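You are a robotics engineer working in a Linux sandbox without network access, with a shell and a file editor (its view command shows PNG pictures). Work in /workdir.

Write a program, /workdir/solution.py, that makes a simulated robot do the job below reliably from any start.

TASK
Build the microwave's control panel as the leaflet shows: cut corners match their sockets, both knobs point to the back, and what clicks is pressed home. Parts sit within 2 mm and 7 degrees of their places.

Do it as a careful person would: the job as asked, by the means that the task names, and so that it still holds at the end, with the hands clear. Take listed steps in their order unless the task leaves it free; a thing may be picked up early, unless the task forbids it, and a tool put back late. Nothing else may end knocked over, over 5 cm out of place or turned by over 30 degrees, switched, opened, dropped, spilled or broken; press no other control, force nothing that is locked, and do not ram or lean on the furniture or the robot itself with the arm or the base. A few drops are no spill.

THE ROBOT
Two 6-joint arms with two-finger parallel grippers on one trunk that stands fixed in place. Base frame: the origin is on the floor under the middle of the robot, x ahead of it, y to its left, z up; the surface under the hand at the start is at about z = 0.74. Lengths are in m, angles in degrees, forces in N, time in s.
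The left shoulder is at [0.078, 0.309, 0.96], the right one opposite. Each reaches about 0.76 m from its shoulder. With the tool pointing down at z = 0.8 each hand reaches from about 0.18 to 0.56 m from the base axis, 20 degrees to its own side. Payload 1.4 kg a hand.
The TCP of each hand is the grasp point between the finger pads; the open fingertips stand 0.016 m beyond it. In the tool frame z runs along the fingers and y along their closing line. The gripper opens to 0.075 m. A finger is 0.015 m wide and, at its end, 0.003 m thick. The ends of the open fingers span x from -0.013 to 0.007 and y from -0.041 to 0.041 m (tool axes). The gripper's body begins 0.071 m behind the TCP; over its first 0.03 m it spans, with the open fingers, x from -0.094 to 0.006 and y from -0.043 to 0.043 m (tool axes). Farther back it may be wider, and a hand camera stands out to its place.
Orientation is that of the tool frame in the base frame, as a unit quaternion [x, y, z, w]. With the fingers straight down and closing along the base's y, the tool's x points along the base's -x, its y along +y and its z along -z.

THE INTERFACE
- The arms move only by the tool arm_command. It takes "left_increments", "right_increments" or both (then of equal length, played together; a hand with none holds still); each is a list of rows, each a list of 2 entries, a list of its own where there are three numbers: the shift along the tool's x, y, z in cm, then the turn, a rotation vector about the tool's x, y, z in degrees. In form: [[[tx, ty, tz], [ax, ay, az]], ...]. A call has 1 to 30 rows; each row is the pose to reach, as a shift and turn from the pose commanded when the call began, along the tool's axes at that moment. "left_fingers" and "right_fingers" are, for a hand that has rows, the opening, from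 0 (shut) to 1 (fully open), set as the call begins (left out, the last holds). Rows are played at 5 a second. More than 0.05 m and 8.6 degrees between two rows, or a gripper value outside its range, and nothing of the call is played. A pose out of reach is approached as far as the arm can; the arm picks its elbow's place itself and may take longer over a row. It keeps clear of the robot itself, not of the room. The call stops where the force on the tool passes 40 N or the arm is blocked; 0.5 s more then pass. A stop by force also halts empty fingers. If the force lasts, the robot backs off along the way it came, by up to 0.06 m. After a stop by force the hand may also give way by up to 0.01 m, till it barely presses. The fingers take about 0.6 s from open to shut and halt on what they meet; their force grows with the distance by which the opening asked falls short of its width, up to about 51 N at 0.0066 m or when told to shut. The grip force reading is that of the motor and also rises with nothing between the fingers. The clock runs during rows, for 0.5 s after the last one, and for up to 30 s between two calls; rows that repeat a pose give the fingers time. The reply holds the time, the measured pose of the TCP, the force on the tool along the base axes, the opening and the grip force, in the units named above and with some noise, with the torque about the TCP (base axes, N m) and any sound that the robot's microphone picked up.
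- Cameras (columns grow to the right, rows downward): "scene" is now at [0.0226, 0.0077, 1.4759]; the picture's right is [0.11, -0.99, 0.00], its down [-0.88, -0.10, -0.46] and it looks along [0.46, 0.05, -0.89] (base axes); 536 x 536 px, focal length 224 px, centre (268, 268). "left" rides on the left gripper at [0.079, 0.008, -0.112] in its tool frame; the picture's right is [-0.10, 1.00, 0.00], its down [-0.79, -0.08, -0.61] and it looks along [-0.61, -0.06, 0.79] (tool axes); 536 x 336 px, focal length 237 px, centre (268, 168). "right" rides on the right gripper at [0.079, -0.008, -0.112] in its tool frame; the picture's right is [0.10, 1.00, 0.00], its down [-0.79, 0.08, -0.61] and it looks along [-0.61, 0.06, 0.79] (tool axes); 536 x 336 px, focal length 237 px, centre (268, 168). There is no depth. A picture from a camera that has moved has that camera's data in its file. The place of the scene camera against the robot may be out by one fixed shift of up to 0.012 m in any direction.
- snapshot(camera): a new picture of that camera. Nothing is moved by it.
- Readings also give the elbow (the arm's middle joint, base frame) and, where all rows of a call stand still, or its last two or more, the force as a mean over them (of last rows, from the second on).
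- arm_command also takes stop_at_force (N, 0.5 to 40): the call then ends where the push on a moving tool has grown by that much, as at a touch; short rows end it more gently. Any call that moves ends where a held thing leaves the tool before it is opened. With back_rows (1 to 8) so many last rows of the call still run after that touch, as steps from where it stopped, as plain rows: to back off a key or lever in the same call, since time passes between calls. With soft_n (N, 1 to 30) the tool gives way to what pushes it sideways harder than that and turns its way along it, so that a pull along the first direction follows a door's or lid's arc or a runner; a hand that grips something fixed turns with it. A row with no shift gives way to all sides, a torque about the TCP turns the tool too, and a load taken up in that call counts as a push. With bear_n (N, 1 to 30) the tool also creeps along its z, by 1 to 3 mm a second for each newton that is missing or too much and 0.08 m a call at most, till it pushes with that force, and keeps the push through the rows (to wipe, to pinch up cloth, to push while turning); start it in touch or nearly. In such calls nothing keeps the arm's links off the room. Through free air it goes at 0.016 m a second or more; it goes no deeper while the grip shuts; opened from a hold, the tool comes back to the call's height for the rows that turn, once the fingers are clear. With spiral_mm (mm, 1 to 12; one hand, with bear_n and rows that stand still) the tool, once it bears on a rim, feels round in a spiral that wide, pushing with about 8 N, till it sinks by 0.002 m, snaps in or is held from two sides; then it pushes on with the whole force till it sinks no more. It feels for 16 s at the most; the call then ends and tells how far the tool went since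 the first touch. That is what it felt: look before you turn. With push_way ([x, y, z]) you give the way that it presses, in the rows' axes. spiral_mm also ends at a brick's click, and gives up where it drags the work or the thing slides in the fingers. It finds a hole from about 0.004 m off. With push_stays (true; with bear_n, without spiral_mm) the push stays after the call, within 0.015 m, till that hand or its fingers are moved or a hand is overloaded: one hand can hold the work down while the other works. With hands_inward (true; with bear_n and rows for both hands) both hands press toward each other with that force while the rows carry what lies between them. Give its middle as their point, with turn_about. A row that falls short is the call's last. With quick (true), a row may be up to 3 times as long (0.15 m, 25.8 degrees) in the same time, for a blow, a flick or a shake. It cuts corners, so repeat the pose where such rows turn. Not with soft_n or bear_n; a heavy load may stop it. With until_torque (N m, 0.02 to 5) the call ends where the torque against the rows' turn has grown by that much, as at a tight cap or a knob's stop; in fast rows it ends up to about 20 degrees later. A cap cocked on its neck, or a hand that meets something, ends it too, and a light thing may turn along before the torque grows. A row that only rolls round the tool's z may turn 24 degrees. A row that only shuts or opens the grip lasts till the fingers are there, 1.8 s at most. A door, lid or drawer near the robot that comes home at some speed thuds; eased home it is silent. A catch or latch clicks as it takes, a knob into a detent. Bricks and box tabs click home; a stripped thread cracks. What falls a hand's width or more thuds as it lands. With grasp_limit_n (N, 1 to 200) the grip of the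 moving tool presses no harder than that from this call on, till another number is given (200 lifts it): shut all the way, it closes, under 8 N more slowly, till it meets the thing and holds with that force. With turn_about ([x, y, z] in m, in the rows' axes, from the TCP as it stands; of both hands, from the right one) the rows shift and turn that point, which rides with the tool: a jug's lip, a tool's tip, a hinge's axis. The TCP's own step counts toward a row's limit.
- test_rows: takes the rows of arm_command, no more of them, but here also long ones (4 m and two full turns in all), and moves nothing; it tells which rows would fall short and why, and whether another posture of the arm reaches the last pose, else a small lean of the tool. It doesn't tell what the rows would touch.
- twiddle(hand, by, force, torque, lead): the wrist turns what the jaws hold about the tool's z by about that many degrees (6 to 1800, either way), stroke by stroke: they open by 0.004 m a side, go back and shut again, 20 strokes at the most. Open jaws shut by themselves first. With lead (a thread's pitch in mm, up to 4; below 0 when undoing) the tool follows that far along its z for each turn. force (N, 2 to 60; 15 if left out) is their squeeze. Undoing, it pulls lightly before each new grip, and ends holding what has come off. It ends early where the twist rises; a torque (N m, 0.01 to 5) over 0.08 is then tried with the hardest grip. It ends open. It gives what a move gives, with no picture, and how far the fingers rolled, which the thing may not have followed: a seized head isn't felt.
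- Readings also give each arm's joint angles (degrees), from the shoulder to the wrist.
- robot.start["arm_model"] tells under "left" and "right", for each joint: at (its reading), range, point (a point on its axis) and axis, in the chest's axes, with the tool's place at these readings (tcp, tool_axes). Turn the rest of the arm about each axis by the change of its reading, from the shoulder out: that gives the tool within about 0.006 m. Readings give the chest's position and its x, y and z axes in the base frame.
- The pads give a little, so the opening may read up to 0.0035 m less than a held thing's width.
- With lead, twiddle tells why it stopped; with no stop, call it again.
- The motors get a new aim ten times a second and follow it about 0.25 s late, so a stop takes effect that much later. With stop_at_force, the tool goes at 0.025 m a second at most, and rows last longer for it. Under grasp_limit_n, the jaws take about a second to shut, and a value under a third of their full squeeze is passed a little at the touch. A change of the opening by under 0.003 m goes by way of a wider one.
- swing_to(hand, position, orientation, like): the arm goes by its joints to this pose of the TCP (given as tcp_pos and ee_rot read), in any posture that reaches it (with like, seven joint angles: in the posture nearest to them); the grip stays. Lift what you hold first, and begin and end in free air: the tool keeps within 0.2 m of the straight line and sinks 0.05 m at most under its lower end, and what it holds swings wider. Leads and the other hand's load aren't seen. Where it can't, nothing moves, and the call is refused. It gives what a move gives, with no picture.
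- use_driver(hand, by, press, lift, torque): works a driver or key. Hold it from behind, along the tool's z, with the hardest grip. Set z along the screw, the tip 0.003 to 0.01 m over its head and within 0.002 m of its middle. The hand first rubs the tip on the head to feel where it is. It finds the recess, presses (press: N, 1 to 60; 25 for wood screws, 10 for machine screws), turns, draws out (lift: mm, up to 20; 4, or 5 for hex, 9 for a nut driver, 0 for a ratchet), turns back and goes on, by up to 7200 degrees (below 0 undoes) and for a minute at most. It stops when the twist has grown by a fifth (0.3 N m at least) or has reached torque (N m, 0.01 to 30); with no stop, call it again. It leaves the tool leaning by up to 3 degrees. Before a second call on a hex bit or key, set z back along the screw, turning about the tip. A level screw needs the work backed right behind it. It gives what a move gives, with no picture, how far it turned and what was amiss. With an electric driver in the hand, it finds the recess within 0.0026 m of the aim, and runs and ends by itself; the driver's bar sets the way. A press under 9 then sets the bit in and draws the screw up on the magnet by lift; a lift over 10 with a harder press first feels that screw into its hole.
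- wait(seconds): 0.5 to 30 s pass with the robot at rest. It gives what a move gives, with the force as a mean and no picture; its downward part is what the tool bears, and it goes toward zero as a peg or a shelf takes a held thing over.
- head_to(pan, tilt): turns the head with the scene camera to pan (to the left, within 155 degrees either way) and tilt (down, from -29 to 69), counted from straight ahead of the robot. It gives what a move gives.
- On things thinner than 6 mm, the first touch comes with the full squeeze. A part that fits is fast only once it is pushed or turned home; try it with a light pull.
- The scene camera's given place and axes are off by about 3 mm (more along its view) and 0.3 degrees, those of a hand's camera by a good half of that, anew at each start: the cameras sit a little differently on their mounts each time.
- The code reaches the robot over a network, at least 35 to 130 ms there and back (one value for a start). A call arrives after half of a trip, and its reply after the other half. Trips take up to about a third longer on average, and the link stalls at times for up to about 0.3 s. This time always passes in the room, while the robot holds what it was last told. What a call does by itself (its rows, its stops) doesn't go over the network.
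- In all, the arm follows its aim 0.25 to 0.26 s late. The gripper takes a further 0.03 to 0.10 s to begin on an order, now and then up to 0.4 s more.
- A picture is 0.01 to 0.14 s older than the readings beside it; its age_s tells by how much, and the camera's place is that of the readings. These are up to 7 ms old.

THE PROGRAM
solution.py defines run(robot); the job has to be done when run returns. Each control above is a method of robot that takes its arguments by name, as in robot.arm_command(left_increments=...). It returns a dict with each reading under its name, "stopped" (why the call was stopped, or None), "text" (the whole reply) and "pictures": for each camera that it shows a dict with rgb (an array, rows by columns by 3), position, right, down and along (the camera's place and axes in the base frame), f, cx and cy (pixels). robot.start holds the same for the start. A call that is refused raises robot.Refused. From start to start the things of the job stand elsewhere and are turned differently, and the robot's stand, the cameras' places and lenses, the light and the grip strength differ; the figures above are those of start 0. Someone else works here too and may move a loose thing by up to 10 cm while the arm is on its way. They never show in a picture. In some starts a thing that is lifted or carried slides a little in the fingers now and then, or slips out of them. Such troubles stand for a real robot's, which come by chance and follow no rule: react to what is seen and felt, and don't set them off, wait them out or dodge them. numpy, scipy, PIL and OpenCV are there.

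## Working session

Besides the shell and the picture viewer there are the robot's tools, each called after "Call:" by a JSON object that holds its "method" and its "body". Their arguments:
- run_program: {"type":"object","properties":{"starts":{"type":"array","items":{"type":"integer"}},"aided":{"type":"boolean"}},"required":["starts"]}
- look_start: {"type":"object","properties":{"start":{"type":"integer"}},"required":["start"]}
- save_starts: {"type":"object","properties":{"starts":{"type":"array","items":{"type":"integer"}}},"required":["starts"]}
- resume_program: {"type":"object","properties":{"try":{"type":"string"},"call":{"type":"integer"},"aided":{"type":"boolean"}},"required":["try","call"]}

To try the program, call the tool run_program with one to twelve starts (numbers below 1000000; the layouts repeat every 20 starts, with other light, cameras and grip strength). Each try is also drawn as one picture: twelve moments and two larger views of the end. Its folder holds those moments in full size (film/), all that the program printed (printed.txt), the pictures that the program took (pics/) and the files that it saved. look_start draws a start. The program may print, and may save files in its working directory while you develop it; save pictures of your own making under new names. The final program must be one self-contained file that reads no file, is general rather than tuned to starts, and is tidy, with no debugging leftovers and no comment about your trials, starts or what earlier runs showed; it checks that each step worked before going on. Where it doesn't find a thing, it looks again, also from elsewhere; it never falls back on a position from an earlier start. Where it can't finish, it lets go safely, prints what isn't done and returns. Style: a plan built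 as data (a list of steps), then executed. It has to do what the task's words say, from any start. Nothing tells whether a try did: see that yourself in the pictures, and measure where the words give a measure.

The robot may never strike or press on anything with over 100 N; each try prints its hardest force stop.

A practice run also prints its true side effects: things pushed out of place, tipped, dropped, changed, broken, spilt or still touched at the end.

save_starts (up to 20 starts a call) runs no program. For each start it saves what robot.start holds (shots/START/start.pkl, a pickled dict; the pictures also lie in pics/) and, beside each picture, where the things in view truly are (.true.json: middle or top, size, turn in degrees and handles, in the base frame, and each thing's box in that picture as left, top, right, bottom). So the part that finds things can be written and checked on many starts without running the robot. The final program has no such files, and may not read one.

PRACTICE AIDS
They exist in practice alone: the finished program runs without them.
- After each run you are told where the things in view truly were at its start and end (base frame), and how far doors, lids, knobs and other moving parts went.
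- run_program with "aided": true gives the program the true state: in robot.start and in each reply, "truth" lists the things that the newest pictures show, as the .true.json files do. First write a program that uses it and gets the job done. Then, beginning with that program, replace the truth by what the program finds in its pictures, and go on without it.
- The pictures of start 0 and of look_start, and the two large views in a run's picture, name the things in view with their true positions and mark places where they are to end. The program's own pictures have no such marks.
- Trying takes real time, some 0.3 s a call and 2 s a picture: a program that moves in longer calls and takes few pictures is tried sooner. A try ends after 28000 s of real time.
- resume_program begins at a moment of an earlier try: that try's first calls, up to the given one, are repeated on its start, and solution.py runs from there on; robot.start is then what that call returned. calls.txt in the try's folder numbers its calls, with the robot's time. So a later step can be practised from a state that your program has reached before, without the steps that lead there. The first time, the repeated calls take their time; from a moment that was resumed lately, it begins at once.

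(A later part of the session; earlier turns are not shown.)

```bash
cd /workdir && ls && ls src dev && wc -l src/*.py && cat build.sh final.sh
```

```text
build.sh
dev
final.sh
final_041.py
log.txt
pics
runs
shots
solution.py
src
src_024
src_027
src_028
src_029
src_030
src_031
src_034
src_040
src_041
src_045
start0
dev:
am.py
arm0.py
ba.pkl
ba.py
base.py
bias.py
bias2.py
bmodel.py
body.py
body2.py
ckhold.py
cover.py
crop.py
dbg.py
dsm.py
e1.py
ed.py
far.py
far2.py
farlag.py
fart.py
fart2.py
fb18.pkl
fb7.pkl
fb9.pkl
fing.pkl
fing.py
greedy.py
kin.py
knobyaw.py
lag.py
lay.py
leadt.py
lg.sh
loc.py
loceval.py
locset.pk
locset.py
locview.py
loczoom.py
mont.py
moves.py
mv.py
pics.py
plansim.py
pmodel.py
ptr.py
ptr2.py
ptr3.py
ptr4.py
ptr5.py
ptr6.py
ptr7.py
ramp.py
rect.py
show.py
sizes.py
slide.py
slide2.py
slide3.py
sm.py
surv.py
tilt.py
vis.py
ways.py
why.py
wt.py
x_body.py
x_drop.py
x_far.py
x_full.py
x_job.py
x_one.py
x_pop.py
x_seat.py
x_servo.py
x_stretch.py
x_survey.py
x_under.py

src:
a_geometry.py
b_shapes.py
c_parts.py
d_kinematics.py
e_fitting.py
f_arm.py
g_seeing.py
h_planning.py
i_routes.py
j_handling.py
k_fallen.py
k_seating.py
l_job.py
m_run.py
   106 src/a_geometry.py
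    84 src/b_shapes.py
   161 src/c_parts.py
    40 src/d_kinematics.py
   165 src/e_fitting.py
   272 src/f_arm.py
   360 src/g_seeing.py
    96 src/h_planning.py
   181 src/i_routes.py
   341 src/j_handling.py
   237 src/k_fallen.py
   278 src/k_seating.py
   210 src/l_job.py
    24 src/m_run.py
  2555 total
#!/bin/bash
# usage: build.sh main-file   (debug build)
cd /workdir; cat src/[a-w]_*.py dev/dbg.py "$@" > solution.py; python3 -c "import solution" 
#!/bin/bash
# final build: all modules, debug lines stripped
cd /workdir; cat src/[a-w]_*.py | grep -v '#D$' > solution.py; python3 -c "import solution" && wc -l solution.py
```

```bash
cd /workdir && cp -r src src_046 && cat src/a_geometry.py src/b_shapes.py src/c_parts.py src/d_kinematics.py
```

```text
"""Builds the microwave's control panel with two arms and their hand cameras.

Lengths are in mm and angles in degrees. The world frame is the base frame, lowered to the table top.
A pose is a 4 x 4 matrix. A part's frame has its origin under the part's middle; on the finished panel
its x runs from left to right and its y points to the back.
"""
import re
from contextlib import suppress
from dataclasses import dataclass, replace
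from itertools import product

import cv2
import numpy as np
from scipy.spatial import ConvexHull
from scipy.spatial.transform import Rotation

# ---------------------------------------------------------------- geometry

UP = np.array([0.0, 0.0, 1.0])


def rot(vector):
    return Rotation.from_rotvec(np.reshape(vector, (-1, 3)), degrees=True).as_matrix().reshape(np.shape(vector) + (3,))


def turn(axis, angle):
    """Rotations about the x, y or z axis (0, 1, 2); the angle may be an array."""
    angle = np.radians(angle)
    R = np.zeros(np.shape(angle) + (3, 3))
    i, j = (axis + 1) % 3, (axis + 2) % 3
    R[..., axis, axis] = 1
    R[..., i, i] = R[..., j, j] = np.cos(angle)
    R[..., j, i] = np.sin(angle)
    R[..., i, j] = -R[..., j, i]
    return R


def frame(p=(0, 0, 0), R=None, yaw=0.0):
    R = turn(2, yaw) if R is None else R
    T = np.zeros(np.broadcast_shapes(np.shape(p)[:-1], R.shape[:-2]) + (4, 4))
    T[..., :3, :3], T[..., :3, 3], T[..., 3, 3] = R, p, 1
    return T


def inv(T):
    R = np.swapaxes(T[..., :3, :3], -1, -2)
    return frame(-(R @ T[..., :3, 3:])[..., 0], R)


def apply(T, X):
    X = np.asarray(X, float)
    return X @ np.swapaxes(T[..., :3, :3], -1, -2) + (T[..., None, :3, 3] if X.ndim > 1 else T[..., :3, 3])


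def nudge(d):
    """The pose for a shift and a rotation vector."""
    d = np.asarray(d, float)
    return frame(d[..., :3], rot(d[..., 3:]))


def gap(A, B):
    """The shift and rotation vector from pose A to pose B, along A's axes."""
    D = inv(A) @ B
    vector = Rotation.from_matrix(D[..., :3, :3].reshape(-1, 3, 3)).as_rotvec(degrees=True)
    return np.concatenate([D[..., :3, 3], vector.reshape(D.shape[:-2] + (3,))], -1)


def carry_over(T):
    """The matrix that turns a small nudge of the frame T into the same motion as a nudge of its parent frame."""
    R = T[:3, :3]
    return np.block([[R, np.radians(np.cross(T[:3, 3], R.T).T)], [np.zeros((3, 3)), R]])


def raised(T, height):
    return frame(np.multiply.outer(height, UP)) @ T


def yaw_of(T):
    return np.degrees(np.arctan2(T[..., 1, 0], T[..., 0, 0]))


def tilt_of(T):
    return np.degrees(np.arccos(np.clip(T[..., 2, 2], -1, 1)))


def level(T, z=0.0):
    return frame([T[0, 3], T[1, 3], z], yaw=yaw_of(T))


def apart(A, B):
    return np.linalg.norm(A[..., :2, 3] - B[..., :2, 3], axis=-1)


def wrap(angle, period=360.0):
    return (angle + period / 2) % period - period / 2


def unit(v):
    return v / np.maximum(np.linalg.norm(v, axis=-1, keepdims=True), 1e-9)


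def pointing(heading, pitch):
    """Tool axes with the fingers down, the camera looking along the heading and the fingers lifted toward it by the pitch."""
    return turn(2, heading) @ turn(1, 180 - np.asarray(pitch, float))


# ---------------------------------------------------------------- shapes

PAINT = dict(table=(105, 122, 148), board=(35, 125, 55), cream=(205, 195, 175), steel=(140, 138, 130),
             black=(50, 50, 52), white=(215, 212, 205), red=(205, 40, 40), green=(35, 140, 50), pane=(65, 95, 65),
             orange=(205, 120, 35), brown=(115, 70, 45), wood=(160, 110, 70), blue=(45, 95, 175),
             zinc=(150, 143, 115), brass=(150, 125, 50), fascia=(185, 185, 185))
PAINTS = list(PAINT)
RGB = np.array(list(PAINT.values()), float)


def rect(width, depth, cut=0.0, at=(0, 0)):
    x, y = width / 2, depth / 2
    corner = [(x, y - cut), (x - cut, y)] if cut else [(x, y)]
    return np.array([(-x, -y), (x, -y), *corner, (-x, y)]) + at


def span(x0, x1, y0, y1):
    return rect(abs(x1 - x0), abs(y1 - y0), at=((x0 + x1) / 2, (y0 + y1) / 2))


def disc(diameter, at=(0, 0), corners=16):
    angle = np.arange(corners) * 2 * np.pi / corners
    return diameter / 2 * np.c_[np.cos(angle), np.sin(angle)] + at


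def grown(outline, by):
    after = unit(np.roll(outline, -1, 0) - outline)[:, ::-1] * [1, -1]
    before = np.roll(after, 1, 0)
    return outline + by * (before + after) / (1 + (before * after).sum(1))[:, None]


def prism(outline, z0, z1, paint, top=None, T=np.eye(4)):
    """A convex solid: its lower corners, its upper corners and its paint."""
    top = outline if top is None else top
    return apply(T, np.c_[outline, np.full(len(top), z0)]), apply(T, np.c_[top, np.full(len(top), z1)]), paint


def decal(outline, z, paint):
    return prism(outline, z - 0.2, z + 0.05, paint)


def ring(inner, outer, z0, z1, paint):
    return [prism(np.array([outer[i - 1], outer[i], inner[i], inner[i - 1]]), z0, z1, paint) for i in range(len(inner))]


class Shape:
    """Convex solids, with their faces for casting rays and points along their edges for fitting.

    The long edges of a slender shape fit even where it is shifted along its x.
    """

    def __init__(self, solids, step=1.5, slender=False):
        self.slender = slender
        normals, offsets, paints, self.first, points = [], [], [], [], []
        for low, high, paint in solids:
            n = len(low)
            sides = unit(np.cross(np.roll(low, -1, 0) - low, high - low))
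            top = unit(np.cross(high, np.roll(high, -1, 0)).sum(0))
            self.first.append(len(normals))
            normals += [*sides, top, -top]
            offsets += [*(sides * low).sum(1), top @ high[0], -top @ low[0]]
            paints += [PAINTS.index(paint)] * (n + 2)
            for i in range(n if step else 0):
                j = (i + 1) % n
                for a, b, other, rounded in ((low[i], low[j], -top, 0), (high[i], high[j], top, 0), (low[j], high[j], sides[j], n > 12)):
                    count = int(np.linalg.norm(b - a) / step + 0.61)
                    points += [np.r_[a + (b - a) * (k + 0.5) / count, unit(b - a), sides[i], other, rounded] for k in range(count)]
        self.solids, self.normals, self.offsets, self.paints = solids, np.array(normals), np.array(offsets), np.array(paints)
        self.points, self.tangents, self.face_a, self.face_b, rounded = np.hsplit(np.reshape(points, (-1, 13)), [3, 6, 9, 12])
        self.rounded = rounded[:, 0] > 0
        self.corners = np.vstack([np.vstack(solid[:2]) for solid in solids])

    def cast(self, T, rays):
        """Depth and face at which a camera's rays meet the shape, posed at T before it (inf and -1 for a miss)."""
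        slope = (self.normals @ T[:3, :3].T).astype('f4') @ rays.T.astype('f4')
        slope[slope == 0] = 1e-9
        meet = (self.offsets - self.normals @ inv(T)[:3, 3]).astype('f4')[:, None] / slope
        enter = np.where(slope < 0, meet, np.float32(-1e9))
        near = np.maximum.reduceat(enter, self.first)
        far = np.minimum.reduceat(np.where(slope > 0, meet, np.float32(1e9)), self.first)
        depth = np.where((near < far) & (near > 0), near, np.inf).min(0)
        return depth, np.where(np.isfinite(depth), (enter == depth).argmax(0), -1)


# ---------------------------------------------------------------- the parts, the board and the hand


@dataclass
class Grip:
    """Where the fingers take a part: along its x, at which heading, how wide, with their tips how high, and how much wider they may open.

    Some grips only serve to move the part on the table; these may stop short of its middle, and squeeze it only so hard.
    """
    x: float
    heading: float
    width: float
    tip: float
    room: float = 20.0
    seats: bool = True
    short: float = 0.0
    squeeze: float = 200.0


@dataclass(eq=False)
class Kind:
    """A sort of part. It looks the same when turned by its period, and the sides that the fingers hold end at its top.

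    Its weight is given in N where it bends the arm.
    """
    name: str
    colour: str
    shape: Shape
    period: float
    top: float
    grips: list
    weight: float = 0.0

    def __post_init__(self):
        self.size = np.ptp(self.shape.corners, axis=0)
        self.round = any(grip.heading % 90 for grip in self.grips)
        solids = [np.vstack(solid[:2]) for solid in self.shape.solids]
        self.middle = frame(np.average([solid.mean(0) for solid in solids], 0, [ConvexHull(solid).volume for solid in solids]))


def box_grips(width, depth, tip):
    return [Grip(0, heading, width if heading % 180 else depth, tip) for heading in (-90, 0, 90, 180)]


def round_grips(diameter, tip):
    return [Grip(0, heading, diameter, tip) for heading in range(-150, 181, 30)]


def shafted(outline, paint):
    return Shape([prism(outline, 0, 15.9, paint), prism(disc(11.3), 15.9, 17.7, 'brass'), prism(disc(5.6), 15.9, 33.7, 'steel')])


def capped(base, shoulder, cap, height, paint, marks=()):
    return Shape([prism(base, 0, shoulder, paint), prism(cap, shoulder, height - 1.5, paint),
                  prism(cap, height - 1.5, height, paint, grown(cap, -1.5)), *marks])


def knob(diameter):
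    pointer = span(-1, 1, 0.13 * diameter, 0.45 * diameter)
    return Shape([prism(disc(diameter - 0.3, corners=32), 0, 16.9, 'white'), decal(pointer, 17.3, 'black')])


def fascia():
    def block(x0, x1, y0, y1, z0=13.2):
        return prism(span(x0, x1, y0, y1), z0, 16, 'fascia')

    solids, x = [block(-160, 160, -29.1, -27, 0), block(-160, 160, 27, 29.1, 0)], -160
    for at, width, depth in ((-114, 43.6, 19.7), (-44, 8, 8), (14, 8, 8), (74, 14.8, 20.7), (98, 14.8, 20.7), (126, 19.7, 27.8)):
        left, right = at - width / 2, at + width / 2
        solids += [block(x, left, -27, 27), block(left, right, depth / 2, 27), block(left, right, -27, -depth / 2)]
        x = right
    return Shape(solids + [block(x, 160, -27, 27)], 2.5, slender=True)


def fuse():
    lying = frame([0, 0, 3], turn(0, 90))
    return Shape([prism(disc(6), -10, 10, 'white', T=lying), prism(disc(6.2), 10, 16, 'steel', T=lying),
                  prism(disc(6.2), -16, -10, 'steel', T=lying)], 1.0)


def board():
    solids = [prism(rect(329.1, 67.3), -BOARD_TOP, -1.4, 'black'), prism(rect(319.2, 57.5), -1.4, 0, 'board')]
    for x, outline in ((-114, rect(50, 28, 7)), (-74, rect(16, 22, 5)), (-44, rect(30, 34, 8)), (14, rect(42, 42, 10)),
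                       (50, disc(16)), (74, rect(12, 20)), (98, rect(12, 20)), (126, rect(24, 34))):
        solids += ring(grown(outline, 0.67) + (x, 0), grown(outline, 2.6) + (x, 0), 0, RIM, 'cream')
    for x in POSTS[:, 0]:
        solids += [prism(disc(11.1, (x, 0)), 0, 7.5, 'cream'), prism(disc(6, (x, 0)), 7.5, 18, 'cream')]
    return Shape(solids, 2.5)


def fingers(opening, step=0.0):
    solids = []
    for side in (-1, 1):
        tip, middle, root = (span(x0, x1, side * (opening / 2 + y0), side * (opening / 2 + y1))
                             for x0, x1, y0, y1 in ((-7, 4.6, 0.4, 3.3), (-25.6, 6.9, -0.4, 6.9), (-73, 7.3, 6.2, 22.3)))
        solids += [prism(middle, -14, 16, 'black', tip), prism(root, -52, -14, 'black', middle)]
    return Shape(solids, step)


def palm(opening):
    half = opening / 2
    return Shape([prism(span(-100, 9, -max(48, half + 24), max(48, half + 24)), -110, -60, 'black')]
                 + [prism(span(-80, 8, side * (half + 4), side * (half + 24)), -60, -52, 'black') for side in (-1, 1)], 0)


BOARD_TOP, RIM, GROOVE = 16.6, 4.75, 12.0
POSTS = np.array([(-151.0, 0, 0), (151.0, 0, 0)])
BOARD = board()
CLIPS = Shape([prism(span(-22.5, -13.5, side * 9.5, side * 15.5), 0, 11, 'steel') for side in (-1, 1)], 0)
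BOLT_TABS = Shape([prism(rect(376, 26), -BOARD_TOP, -8, 'black')], 0)
ELBOW_ROOM = Shape([decal(span(-40, 190, -75, 75), 0.01, 'table')], 0)
STRIPES = [decal(rect(11, 1.5, at=(0, y)), 30.5, 'white') for y in (-4, 0, 4)]

FUSE = Kind('fuse', 'white', fuse(), 180, 6, [Grip(0, heading, 32, -0.8, seats=False) for heading in (0, 180)]
            + [Grip(0, heading, 6, 0.5) for heading in (-90, 90)])
BLOCK = Kind('grooved block', 'warm', Shape([prism(rect(40, 16), 0, 14, 'wood')]), 180, 14, [])
CRADLED = replace(FUSE, shape=Shape(FUSE.shape.solids + [prism(rect(40, 16), -GROOVE, 14 - GROOVE, 'wood')], 1.0))
BUZZER = Kind('buzzer', 'dark', Shape([prism(disc(15.7, corners=24), 0, 12.9, 'black'), decal(disc(3, corners=8), 12.9, 'steel')], 1.0),
              30, 13, round_grips(16, 6.5))
RELAY = Kind('relay', 'warm', Shape([prism(rect(16, 22, 5.1), 0, 16.1, 'orange')], 1.0), 360, 16, box_grips(16, 22, 7.5))
DISPLAY = Kind('display module', 'blue', Shape([prism(rect(49.7, 27.7, 7), 0, 16.7, 'blue'), decal(rect(38, 16), 16.7, 'black')]),
               360, 17, box_grips(50, 28, 7.5))
TIMER = Kind('timer', 'warm', shafted(rect(42, 42, 10), 'zinc'), 360, 16, box_grips(42, 42, 7.5))
SELECTOR = Kind('selector', 'warm', shafted(rect(30, 34, 8), 'brown'), 360, 16, box_grips(30, 34, 7.5))
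SWITCH = Kind('microswitch', 'dark', Shape([prism(rect(11.9, 19.9), 0, 13.1, 'black'), prism(rect(4, 6), 13.1, 15.5, 'white')], 1.0),
              180, 13, box_grips(12, 20, 6.5))
PLUNGER = Kind('door plunger', 'dark', capped(rect(24, 34), 17.6, rect(18.7, 26.7), 30.5, 'black', STRIPES), 180, 18, box_grips(24, 34, 8))
START_KEY, STOP_KEY = (Kind(f'{name} keycap', paint, capped(rect(16.8, 24.8), 8.3, rect(13.5, 19.6), 21.6, paint), 180, 21,
                            box_grips(13.7, 19.8, 12)) for name, paint in (('start', 'green'), ('stop', 'red')))
FASCIA = Kind('fascia', 'white', fascia(), 360, 16, [Grip(x, heading, 58, 5) for x in (-30, 0, 30) for heading in (0, 180)]
              + [Grip(x, heading, width, 9.5, 11, False) for x, width in ((98.8, 34.8), (-147.9, 24.2), (147.9, 24.2)) for heading in (-90, 90)], 1.2)
BEZEL = Kind('bezel', 'dark', Shape(ring(rect(42.8, 18.3), rect(51.8, 27.8), 3.1, 11.2, 'black') + [prism(rect(42.8, 18.3), 0, 3.4, 'pane')]),
             180, 11, box_grips(52, 28, 4.8))
SMALL_KNOB = Kind('small knob', 'white', knob(28), 360, 17, round_grips(28, 5))
LARGE_KNOB = Kind('large knob', 'white', knob(38), 360, 17, round_grips(38, 5))
KNOBS, KEYS = (SMALL_KNOB, LARGE_KNOB), (START_KEY, STOP_KEY)
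PANEL = Shape(BOARD.solids[:2] + [(low + 7.5 * UP, high + 7.5 * UP, paint) for low, high, paint in FASCIA.shape.solids], 2.5)
KINDS = (FUSE, BLOCK, BUZZER, RELAY, DISPLAY, TIMER, SELECTOR, SWITCH, PLUNGER, START_KEY, STOP_KEY, FASCIA, BEZEL, SMALL_KNOB, LARGE_KNOB)


@dataclass(eq=False)
class Thing:
    """A part in the world, with how well and from how far it was last seen, and the holds that were tried on it.

    It is askew if it does not stand flat on the table; if it fell, it may have been read the wrong way up.
    """
    kind: Kind
    pose: np.ndarray
    score: float = 1.0
    distance: float = 0.0
    fitted: bool = False
    askew: bool = False
    fell: bool = False
    tried: tuple = ()

    @property
    def looks(self):
        """The kind that is fitted to pictures of it: the fuse is so plain that its block is taken with it."""
        return CRADLED if self.kind is FUSE and not self.askew and self.pose[2, 3] > GROOVE / 2 else self.kind


# ---------------------------------------------------------------- kinematics

SHOULDER_OUT, UPPER_ARM, FOREARM, FOREARM_BEND, WRIST_LINK = 20.0, 264.0, 252.2, 13.76, 74.0
WRIST_TO_TCP = np.array([44.0, 0.0, 166.3])
JOINT_LOW = np.array([-140.0, -85.0, 31.0, -86.0, -86.0, -116.0])
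JOINT_HIGH = np.array([140.0, 116.0, 172.0, 86.0, 86.0, 116.0])


def forward(q):
    """The tool pose, from the point where the arm's first axis passes the shoulder's height."""
    q = np.asarray(q, float)
    upper, fore, wrist = q[..., 1], q[..., 1] + q[..., 2] - FOREARM_BEND, q[..., 1:4].sum(-1)
    p = UPPER_ARM * turn(1, upper)[..., 2] + FOREARM * turn(1, fore)[..., 2] + WRIST_LINK * turn(1, wrist)[..., 2]
    R = turn(1, wrist) @ turn(0, q[..., 4]) @ turn(2, q[..., 5])
    return frame(yaw=q[..., 0]) @ frame(p + [SHOULDER_OUT, 0, 0] + R @ WRIST_TO_TCP, R)


def inverse(T, straightest=FOREARM_BEND):
    """The joint angles for tool poses. The arm stops short where its elbow would have to be straighter than allowed."""
    centre = T[..., :3, 3] - T[..., :3, :3] @ WRIST_TO_TCP
    azimuth = np.degrees(np.arctan2(centre[..., 1], centre[..., 0]))
    R = turn(2, -azimuth) @ T[..., :3, :3]
    wrist = np.arctan2(R[..., 0, 2], R[..., 2, 2]) % (2 * np.pi)
    out = np.hypot(centre[..., 0], centre[..., 1]) - SHOULDER_OUT - WRIST_LINK * np.sin(wrist)
    up = centre[..., 2] - WRIST_LINK * np.cos(wrist)
    cosine = (out ** 2 + up ** 2 - UPPER_ARM ** 2 - FOREARM ** 2) / (2 * UPPER_ARM * FOREARM)
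    bend = np.maximum(np.arccos(np.clip(cosine, -1, 1)), np.radians(straightest - FOREARM_BEND))
    upper = np.arctan2(out, up) - np.arctan2(FOREARM * np.sin(bend), UPPER_ARM + FOREARM * np.cos(bend))
    elbow = bend + np.radians(FOREARM_BEND)
    side, roll = -np.arcsin(np.clip(R[..., 1, 2], -1, 1)), np.arctan2(R[..., 1, 0], R[..., 1, 1])
    return np.degrees(np.stack([np.radians(azimuth), upper, elbow, wrist - upper - elbow, side, roll], -1))


def jacobian(q):
    """Shift and turn of the tool along the base's axes for a degree of each joint."""
    T = forward(q)
    local = gap(T, forward(q + 0.01 * np.eye(6))) * 100
    return np.vstack([T[:3, :3] @ local[:, :3].T, T[:3, :3] @ local[:, 3:].T])
```

```bash
cd /workdir && cat src/e_fitting.py src/f_arm.py
```

```text
# ---------------------------------------------------------------- fitting shapes to pictures


def sample(image, uv):
    uv = uv.astype('f4')
    return cv2.remap(image, uv[..., 0], uv[..., 1], cv2.INTER_LINEAR, borderMode=cv2.BORDER_REPLICATE)


def tone(rgb):
    """Brightness, warmth and greenness, all as logarithms."""
    r, g, b = np.moveaxis(np.log(rgb + 8.0), -1, 0)
    return np.stack([(r + g + b) / 3, r - b, g - (r + b) / 2], -1).astype('f4')


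def knowledge(*sigmas):
    return np.diag(np.array(sigmas, float) ** -2)


class View:
    """A picture with the world pose of its camera and the shapes (in the camera's frame) that always block it."""

    def __init__(self, picture, pose, blockers=()):
        self.rgb = np.asarray(picture['rgb'])[:, :, :3].astype('f4')
        self.focus, self.centre = picture['f'], np.array([picture['cx'], picture['cy']]) - 0.5
        self.size = np.array(self.rgb.shape[1::-1])
        self.tone = tone(self.rgb)
        self.pose, self.blockers = pose, list(blockers)

    def project(self, P):
        return P[..., :2] / np.maximum(P[..., 2:], 1.0) * self.focus + self.centre

    def pixel(self, X):
        return self.project(apply(inv(self.pose), X))

    def grid(self):
        return np.stack(np.meshgrid(*(np.arange(n, dtype='f4') for n in self.size)), -1)

    def rays(self, uv):
        return np.concatenate([(uv - self.centre) / self.focus, np.ones_like(uv[..., :1])], -1)

    def ground(self, uv, height):
        """Where the rays through these pixels come down to that height."""
        rays = self.rays(np.asarray(uv, float)) @ self.pose[:3, :3].T
        return self.pose[:3, 3] + rays * (height - self.pose[2, 3]) / np.minimum(rays[..., 2:], -1e-3)

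    def inside(self, uv, margin=3):
        return ((uv > margin) & (uv < self.size - 1 - margin)).all(-1)

    def cover(self, shapes, margin=0):
        """The pixels of shapes that are posed in the camera's frame."""
        mask = np.zeros(self.rgb.shape[:2], 'u1')
        for shape, T in shapes:
            for low, high, _ in shape.solids:
                P = apply(T, np.vstack([low, high]))
                if P[:, 2].max() > 10:
                    uv = self.project(np.c_[P[:, :2], np.maximum(P[:, 2], 10)])
                    cv2.fillConvexPoly(mask, cv2.convexHull(np.round(uv * 8).astype('i4')), 1, shift=3)
        return cv2.dilate(mask, np.ones((2 * margin + 1,) * 2, 'u1')) > 0


class Edges:
    """The edge points that a view shows of a shape at T before the camera, and how they move with a nudge of T."""

    def __init__(self, view, shape, T, blockers=(), margin=3):
        eye = inv(T)[:3, 3] - shape.points
        a, b = (eye * shape.face_a).sum(1) > 0, (eye * shape.face_b).sum(1) > 0
        P = apply(T, shape.points)
        uv = view.project(P)
        normal = unit(view.project(P + shape.tangents @ T[:3, :3].T) - uv)[:, ::-1] * [1, -1]
        index = np.flatnonzero(np.where(shape.rounded, a != b, a | b) & (P[:, 2] > 20) & view.inside(uv, margin))
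        index = index[shape.cast(T, view.rays(uv[index]))[0] > P[index, 2] - 0.4]
        for other, pose in blockers:
            near = view.project(apply(pose, other.corners))
            suspect = index[((uv[index] > near.min(0) - 3) & (uv[index] < near.max(0) + 3)).all(1)]
            for side in (-2, 2) if len(suspect) else ():
                depth = other.cast(pose, view.rays(uv[suspect] + side * normal[suspect]))[0]
                index = np.setdiff1d(index, suspect[depth < P[suspect, 2] - 1])
        faces = np.array([shape.cast(T, view.rays(uv[index] + side * normal[index]))[1] for side in (-0.8, 0.8)])
        paints = np.where(faces < 0, 0, shape.paints[faces])
        creased = (paints[0] > 0) & ((shape.normals[faces[0]] * shape.normals[faces[1]]).sum(1) < 0.8)
        keep = (paints[0] != paints[1]) | creased
        self.index, self.paints = index[keep], paints[:, keep]
        self.P, self.uv, self.normal = P[self.index], uv[self.index], normal[self.index]
        self.painted = self.paints[0] != self.paints[1]
        slope = np.c_[self.normal, -(self.normal * self.P[:, :2]).sum(1) / self.P[:, 2]] * view.focus / self.P[:, 2:] @ T[:3, :3]
        self.J = np.c_[slope, np.radians(np.cross(shape.points[self.index], slope))]

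    def steps(self, view, reach, by_paint):
        """For each point, the four strongest colour steps across the edge: their distances in pixels and their weights."""
        along = np.arange(-reach - 1, reach + 1.01, 0.5)
        line = self.uv[:, None] + along[:, None] * self.normal[:, None]
        sideways = (self.normal[:, ::-1] * [1, -1])[:, None]
        profile = sum(sample(view.rgb, line + k * sideways) for k in (-1, 0, 1)) / 3
        change = profile[:, 3:] + profile[:, 2:-1] - profile[:, 1:-2] - profile[:, :-3]
        if by_paint:
            strength = np.maximum((change * unit(RGB[self.paints[1]] - RGB[self.paints[0]])[:, None]).sum(2), 0)
        else:
            strength = np.linalg.norm(change, axis=2)
        before, peak, after = strength[:, :-2], strength[:, 1:-1], strength[:, 2:]
        at = along[2:-3] + 0.25 + 0.25 * (before - after) / np.minimum(before + after - 2 * peak, -1e-6)
        peak = np.where((peak > before) & (peak >= after), peak, 0)
        best = np.argsort(-peak, 1)[:, :4]
        weight = np.minimum(np.take_along_axis(peak, best, 1) / 40, 1) ** 2 * np.where(self.painted, 1, 0.5)[:, None]
        return np.take_along_axis(at, best, 1).clip(-reach - 1, reach + 1), weight


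@dataclass
class Fit:
    """A fitted pose. Its support is the share of the edges that are found; its evidence also weighs how many of them show."""
    pose: np.ndarray
    information: np.ndarray
    support: float = 0.0
    count: int = 0
    evidence: float = 0.0

    @property
    def doubt(self):
        return np.linalg.inv(self.information)


def fit_edges(view, shape, T, prior, blockers=(), reaches=(4, 2.5), expected=None, by_paint=False, bias=np.zeros((6, 6))):
    """Moves the shape, posed at T before the camera, onto the picture's edges, held to the expected pose by the prior."""
    expected = T if expected is None else expected
    for reach in reaches:
        edges = Edges(view, shape, T, view.blockers + list(blockers))
        if len(edges.uv) < 8:
            return Fit(T, np.zeros((6, 6)))
        at, weight = edges.steps(view, reach, by_paint)
        pull, move = prior @ gap(T, expected), np.zeros(6)
        for sigma in np.geomspace(reach / 2, 0.7, 6):
            share = weight * np.exp(-0.5 * ((at - (edges.J @ move)[:, None]) / sigma) ** 2)
            share /= share.sum(1, keepdims=True) + 0.15
            information = edges.J.T @ (edges.J * share.sum(1, keepdims=True)) / (2 * sigma ** 2)
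            soften = np.linalg.inv(np.eye(6) + information @ bias)
            information = soften @ information
            move = np.linalg.solve(information + prior, soften @ edges.J.T @ (share * at).sum(1) / (2 * sigma ** 2) + pull)
        T = T @ nudge(move)
    counted = edges.painted if edges.painted.any() else slice(None)
    support = share.sum(1)[counted].mean()
    crosswise = edges.painted & (np.abs(shape.tangents[edges.index, 1]) > 0.5)
    if shape.slender and crosswise.sum() > 10:
        support = min(support, share.sum(1)[crosswise].mean() + 0.15)
    return Fit(T, information, support, len(edges.uv), (support - 0.4) * (1 - 30 / (edges.painted.sum() + 30)))


def search_edges(view, shape, T, spread, rng, blockers=()):
    """A cross-entropy search for the pose, within that covariance of T, at which the paints change where they should."""
    edges = Edges(view, shape, T, view.blockers + list(blockers))
    chosen = rng.permutation(np.flatnonzero(edges.painted))[:300]
    if len(chosen) < 20:
        return T
    scale = np.array([0.6, 1.2, 1.2], 'f4')
    points, normal = shape.points[edges.index[chosen]], edges.normal[chosen]
    way = unit((tone(RGB)[edges.paints[1, chosen]] - tone(RGB)[edges.paints[0, chosen]]) * scale) * scale
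    mean, prior = np.zeros(6), np.linalg.inv(spread)
    for blur in (5, 4, 3, 2.5, 2, 1.5, 1, 1):
        soft = cv2.GaussianBlur(view.tone, (0, 0), blur * 0.7)
        moves = rng.multivariate_normal(mean, spread, 800)
        uv = view.project(apply(T @ nudge(moves), points))
        step = ((sample(soft, uv + blur * normal) - sample(soft, uv - blur * normal)) * way).sum(2)
        best = moves[np.argsort(0.004 * (moves @ prior * moves).sum(1) - np.tanh(step / 0.35).mean(1))[:40]]
        mean, spread = best.mean(0), np.cov(best.T) * 1.4 + 1e-6 * np.eye(6)
    return T @ nudge(mean)


# ---------------------------------------------------------------- the arms

TABLE_HEIGHT = 740.0
FULL_OPENING, EMPTY = 75.0, 2.5
STIFFNESS = np.array([80.0, 80, 80, 10, 10, 10])
FRICTION = np.array([0.27, 0.9, 0.65, 0.4, 0.35, 0.36])
BACKLASH = np.array([0.13, 0.05, 0.0, 0.0, 0.08, 0.05])
JOINT_GRAIN = np.array([0.03, 0.06, 0.1, 0.12, 0.1, 0.25])
# An arm's errors: joint offsets, shift and tilt of its root, nudge of its camera, backlash.
ERROR_SIGMAS = np.r_[[3.0] * 6, 5, 5, 10, 0.2, 0.2, 0.3, 0.3, 0.8, 0.15, 0.15, 0.15, [0.05] * 6]
# The hand as balls (x, y, z and radius) and the trunk's front corner, as the robot keeps them apart.
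HAND_BALLS = np.array([(75, 0, -126, 24)] + [(x, side * y, z, radius) for side in (-1, 1)
                                             for x, y, z, radius in ((-77, 42, -52, 25), (-10, 42, -52, 25), (-5, 39, 12, 13))], float)
TRUNK_CORNER = np.array([161.0, 430.0, TABLE_HEIGHT + 124])


class Trouble(Exception):
    """Something went other than planned; the step is taken up again from what can be seen."""


class Stopped(Trouble):
    """The robot ended a move by itself."""


class Shifted(Trouble):
    """The held part is not seen where the fingers took it."""


class Missing(Trouble):
    """A part is not found anywhere, so there is no use in trying again."""


class Arm:
    """Moves one soft arm to world poses, allowing for its calibration errors and for the friction in its joints."""

    def __init__(self, robot, side, sounds):
        self.robot, self.side, self.sounds = robot, side, sounds
        start = robot.start
        first, second = 1000 * (start['chest position'] + np.array(start['arm_model'][side]['point'][:2]) @ start['chest axes'])
        self.root = frame([first[0], first[1], second[2]])
        self.outward = np.sign(first[1])
        self.errors = np.zeros(len(ERROR_SIGMAS))
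        self.friction, self.sag, self.way, self.load = FRICTION.copy(), np.zeros(6), np.zeros(6), np.zeros(6)
        self.sightings, self.held, self.in_hand, self.hand_doubt = [], None, None, None
        self.read(start)
        self.aim, self.adrift = self.q.copy(), False
        picture = start['pictures'][side]
        axes = Rotation.from_matrix(np.c_[picture['right'], picture['down'], picture['along']]).as_matrix()
        self.given_mount = inv(self.root @ forward(self.q)) @ frame(1000 * np.array(picture['position']), axes)

    def read(self, reply):
        tool = frame(1000 * np.array(reply[f'{self.side}_tcp_pos']), Rotation.from_quat(reply[f'{self.side}_ee_rot']).as_matrix())
        self.q = inverse(inv(self.root) @ tool)
        self.opening = 1000 * reply[f'{self.side}_opening']
        self.reply = reply
        self.sounds += re.findall('snap|pop', ' '.join(re.findall('heard:.*', reply['text'])))

    def picture(self):
        """A picture from the hand's camera. Far out, the arm takes longer to come to rest."""
        if self.q[2] < 50:
            self.read(self.robot.wait(seconds=0.5))
            DBG['calls'] += 1  #D
        reply = self.robot.snapshot(camera=self.side)
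        trace_truth(reply)  #D
        return reply['pictures'][self.side]

    def footing(self, errors):
        tilt = np.concatenate([errors[..., 6:11], np.zeros_like(errors[..., :1])], -1)
        return raised(self.root, -TABLE_HEIGHT) @ nudge(tilt)

    @staticmethod
    def true_joints(q, aim, errors):
        return q + errors[..., :6] - (BACKLASH + errors[..., 17:]) * np.tanh((aim - q) / 0.15)

    def camera_for(self, q, aim, errors):
        return self.footing(errors) @ forward(self.true_joints(q, aim, errors)) @ self.given_mount @ nudge(errors[..., 11:17])

    @property
    def joints(self):
        return self.true_joints(self.q, self.aim, self.errors)

    @property
    def mount(self):
        return self.given_mount @ nudge(self.errors[11:17])

    @property
    def pose(self):
        return self.pose_at(self.joints)

    def pose_at(self, joints):
        return self.footing(self.errors) @ forward(joints)

    def joints_at(self, T):
        """The true joint angles for these poses. The elbow is kept bent, as the stretched arm cannot be steered."""
        return inverse(inv(self.footing(self.errors)) @ T, JOINT_LOW[2] + self.errors[2])

    def leeway(self, T):
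        """How far the joints stay from their limits at these poses."""
        read = inverse(inv(self.footing(self.errors)) @ T) - self.errors[:6]
        return np.minimum(read - JOINT_LOW, JOINT_HIGH - read).min(-1)

    def room(self, joints):
        """How far the hand stays from the trunk and from the arm's own pillar, going by the readings."""
        P = apply(self.root @ forward(joints - self.errors[:6]), HAND_BALLS[:, :3])
        slab = np.linalg.norm(np.maximum(np.where([False, True, False], np.abs(P), P) - TRUNK_CORNER, 0), axis=-1)
        pillar = np.maximum(np.linalg.norm(P[..., :2] - self.root[:2, 3], axis=-1) - 60, P[..., 2] - self.root[2, 3] - 30)
        return (np.minimum(slab, pillar) - HAND_BALLS[:, 3]).min(-1)

    def play(self, aims, opening=None, **options):
        """Sends joint aims as rows, with more between those that lie far apart, and notes what is heard meanwhile."""
        if opening is not None:
            options[f'{self.side}_fingers'] = float(np.clip(opening / FULL_OPENING, 0, 1))
        aims = np.vstack([self.aim, aims])
        steps = gap(forward(aims[:-1]), forward(aims[1:]))
        counts = np.maximum(np.linalg.norm(steps[:, :3], axis=1) // 44, np.linalg.norm(steps[:, 3:], axis=1) // 7.5) + 1
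        aims = between(aims, np.r_[0, np.cumsum(counts)], np.arange(1, counts.sum() + 1))
        for rows in np.array_split(aims, -(-len(aims) // 30)):
            try:
                reply = self.robot.arm_command(**{f'{self.side}_increments': as_rows(gap(forward(self.aim), forward(rows)))}, **options)
            except self.robot.Refused as refusal:
                raise Trouble(f'a move of the {self.side} arm was refused: {refusal}') from None
            self.read(reply)
            self.aim = rows[-1]
            trace_call(self, reply)  #D
            self.adrift |= bool(reply['stopped']) or 'out of reach' in reply['text']
            if reply['stopped']:
                self.aim, self.way, self.load = self.q.copy(), np.zeros(6), np.zeros(6)
                raise Stopped(f"the {self.side} arm was stopped: {reply['stopped']}")
            if any(float(length) > 0.0025 for length in re.findall(r'short by ([\d.]+) m', reply['text'])):
                raise Trouble(f'the {self.side} arm fell short')

    def realign(self):
        """Makes sure, in free air, that the robot's commanded pose is the aim on record."""
        if not self.adrift:
            return
        T = self.root @ forward(self.q)
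        with suppress(self.robot.Refused):
            reply = self.robot.swing_to(hand=self.side, position=(T[:3, 3] / 1000).tolist(), like=list(self.reply[f'{self.side}_joint angles']),
                                        orientation=Rotation.from_matrix(T[:3, :3]).as_quat().tolist())
            self.aim, self.way, self.load, self.adrift = self.q.copy(), np.zeros(6), np.zeros(6), False
            self.read(reply)
            trace_call(self, self.reply)  #D
            note('NOTE realigned', self.aim - self.q)  #D

    def relax(self):
        """Takes all push off the hand where it stands."""
        aim, self.way, self.load = self.q + self.sag, np.zeros(6), np.zeros(6)
        self.play(np.linspace(self.aim, aim, 4)[1:])

    @staticmethod
    def pushing(joints, force, at):
        """The joints are springs, so aiming them off by the torque that a force at the tool's point needs gives it without tilting the hand."""
        J = jacobian(joints)
        torque = J[:3].T @ force + np.radians(J[3:].T @ np.cross(forward(joints)[:3, :3] @ at, force))
        return np.degrees(np.degrees(torque) / 1000 / STIFFNESS)

    def aims_along(self, path):
        """The aims for true joint angles: each joint is aimed past its goal by what friction holds back. Also tells which joints move."""
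        before = self.joints
        aims, aim, turned_at = [], self.aim - self.load, before
        for joints in path:
            moving = np.abs(joints - turned_at) > JOINT_GRAIN
            self.way = np.where(moving, np.sign(joints - turned_at), self.way)
            turned_at = np.where(moving, joints, turned_at)
            bearing = 0 if self.held is None else self.pushing(joints, self.held.kind.weight * UP, self.in_hand[:3, 3])
            aim = np.where(turned_at != before, joints - self.errors[:6] + self.sag + bearing + self.way * self.friction, aim)
            aims.append(aim)
        return np.array(aims), turned_at != before

    def follow(self, path, opening=None, pace=1.0, learn=True):
        """Goes along true joint angles, easing in and out, and learns from where the joints come to rest."""
        path = np.vstack([self.joints, path])
        poses = forward(path)
        steps = gap(poses[:-1], poses[1:])
        effort = np.max([np.linalg.norm(steps[:, :3], axis=1) / 36, np.linalg.norm(steps[:, 3:], axis=1) / 5.5,
                         np.abs(np.diff(path, axis=0)).max(1) / 9], axis=0) / pace
        marks = np.r_[0, np.cumsum(effort + 1e-9)]
        count = 1
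        while (strides := np.minimum(1, np.minimum(0.4 * np.arange(1, count + 1), 0.06 * 2.5 ** np.arange(count)[::-1]))).sum() < marks[-1]:
            count += 1
        aims, moved = self.aims_along(between(path, marks, np.cumsum(strides) / strides.sum() * marks[-1]))
        before = (self.q, self.aim, self.sag, self.friction, path[0])  #D
        self.load = np.zeros(6)
        self.play(aims, opening)
        trace_move(self, before, aims, path, moved, learn)  #D
        if learn:
            miss = np.where(moved, path[-1] - self.joints, 0).clip(-0.6, 0.6)
            self.friction = (self.friction + 0.06 * self.way * miss).clip(0.4 * FRICTION, 2 * FRICTION)
            self.sag = (self.sag + 0.3 * miss).clip(-3, 3)

    def work(self, strokes, at):
        """Goes through strokes of (rows, tool pose, force), pushing with that world force at the tool's point `at`."""
        keys = [np.r_[self.joints, self.load]] + [np.r_[self.joints_at(T), self.pushing(self.joints_at(T), force, at)] for _, T, force in strokes]
        marks = np.cumsum([0] + [rows for rows, _, _ in strokes])
        path, loads = np.hsplit(between(np.array(keys), marks, np.arange(1, marks[-1] + 1)), 2)
        aims, self.load = self.aims_along(path)[0] + loads, loads[-1]
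        self.play(aims)

    def glide(self, T, opening=None, pace=0.6, learn=True):
        """Goes straight to a pose."""
        if self.leeway(T) < -4:
            raise Trouble(f'the {self.side} arm does not reach there')
        way = gap(self.pose, T)
        count = int(np.linalg.norm(way) / 10) + 1
        path = self.joints_at(self.pose @ nudge(np.outer(np.arange(1, count + 1) / count, way)))
        self.follow(path, opening, pace, learn)

    def settle(self, T, sideways, upward):
        """Closes in on a pose. If the hand does not get there, it may rest on something, and then there is nothing to learn."""
        learnt = self.sag, self.friction
        for _ in range(5):
            miss = self.pose[:3, 3] - T[:3, 3]
            note('  settle', miss)  #D
            if np.hypot(*miss[:2]) < sideways and abs(miss[2]) < upward:
                return
            self.glide(T, pace=0.2)
        if self.pose[2, 3] - T[2, 3] > 4:
            self.sag, self.friction = learnt

    def grip(self, opening, squeeze=200.0):
        self.play([self.aim] * 4, opening, grasp_limit_n=squeeze)

    def allows(self, path):
        """Whether the robot would go along these joint angles without meeting itself."""
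        steps = gap(forward(self.aim), forward(path - self.errors[:6]))
        try:
            text = self.robot.test_rows(**{f'{self.side}_increments': as_rows(steps)})['text']
        except self.robot.Refused:
            return False
        DBG['calls'] += 1  #D
        if 'short' in text: note('  test', text)  #D
        return 'short' not in text


def between(points, marks, times):
    return np.stack([np.interp(times, marks, column) for column in points.T], -1)


def as_rows(steps):
    """Rows for the robot; a turn that passes 180 degrees is carried on, not folded back."""
    for before, step in zip(steps, steps[1:]):
        if np.linalg.norm(step[3:] - before[3:]) > 200:
            step[3:] -= 360 * unit(step[3:])
    return [[(step[:3] / 10).tolist(), step[3:].tolist()] for step in steps]


def calibrate(arms, board, board_sigmas, rounds):
    """Fits both arms' errors and the board's place to the sightings of the board. Returns the place and the covariance."""
    count = len(ERROR_SIGMAS)
    x = np.concatenate([arm.errors for arm in arms] + [np.zeros(3)])
    prior = knowledge(*ERROR_SIGMAS, *ERROR_SIGMAS, *board_sigmas)
    for _ in range(rounds):
        normal, slope = prior.copy(), -prior @ x
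        for i, arm in enumerate(arms):
            if not arm.sightings:
                continue
            q, aim, camera, whitener = (np.array(column) for column in zip(*arm.sightings))
            columns = np.r_[i * count + np.arange(count), 2 * count + np.arange(3)]
            trials = (x[columns] + np.vstack([np.zeros(len(columns)), 1e-3 * np.eye(len(columns))]))[:, None]
            place = board @ frame(trials[..., -3:] * [1, 1, 0], yaw=trials[..., -1])
            miss = (whitener @ gap(place @ camera, arm.camera_for(q, aim, trials[..., :count]))[..., None])[..., 0]
            size = np.linalg.norm(miss[0], axis=1, keepdims=True)
            miss /= np.sqrt(1 + (size / max(4, 2 * np.median(size))) ** 2)
            J = (miss[1:] - miss[0]).reshape(len(columns), -1) / 1e-3
            normal[np.ix_(columns, columns)] += J @ J.T
            slope[columns] -= J @ miss[0].ravel()
        x = x + np.linalg.solve(normal, slope)
    for i, arm in enumerate(arms):
        arm.errors = x[i * count:(i + 1) * count]
    return board @ frame([x[-3], x[-2], 0], yaw=x[-1]), np.linalg.inv(normal)
```

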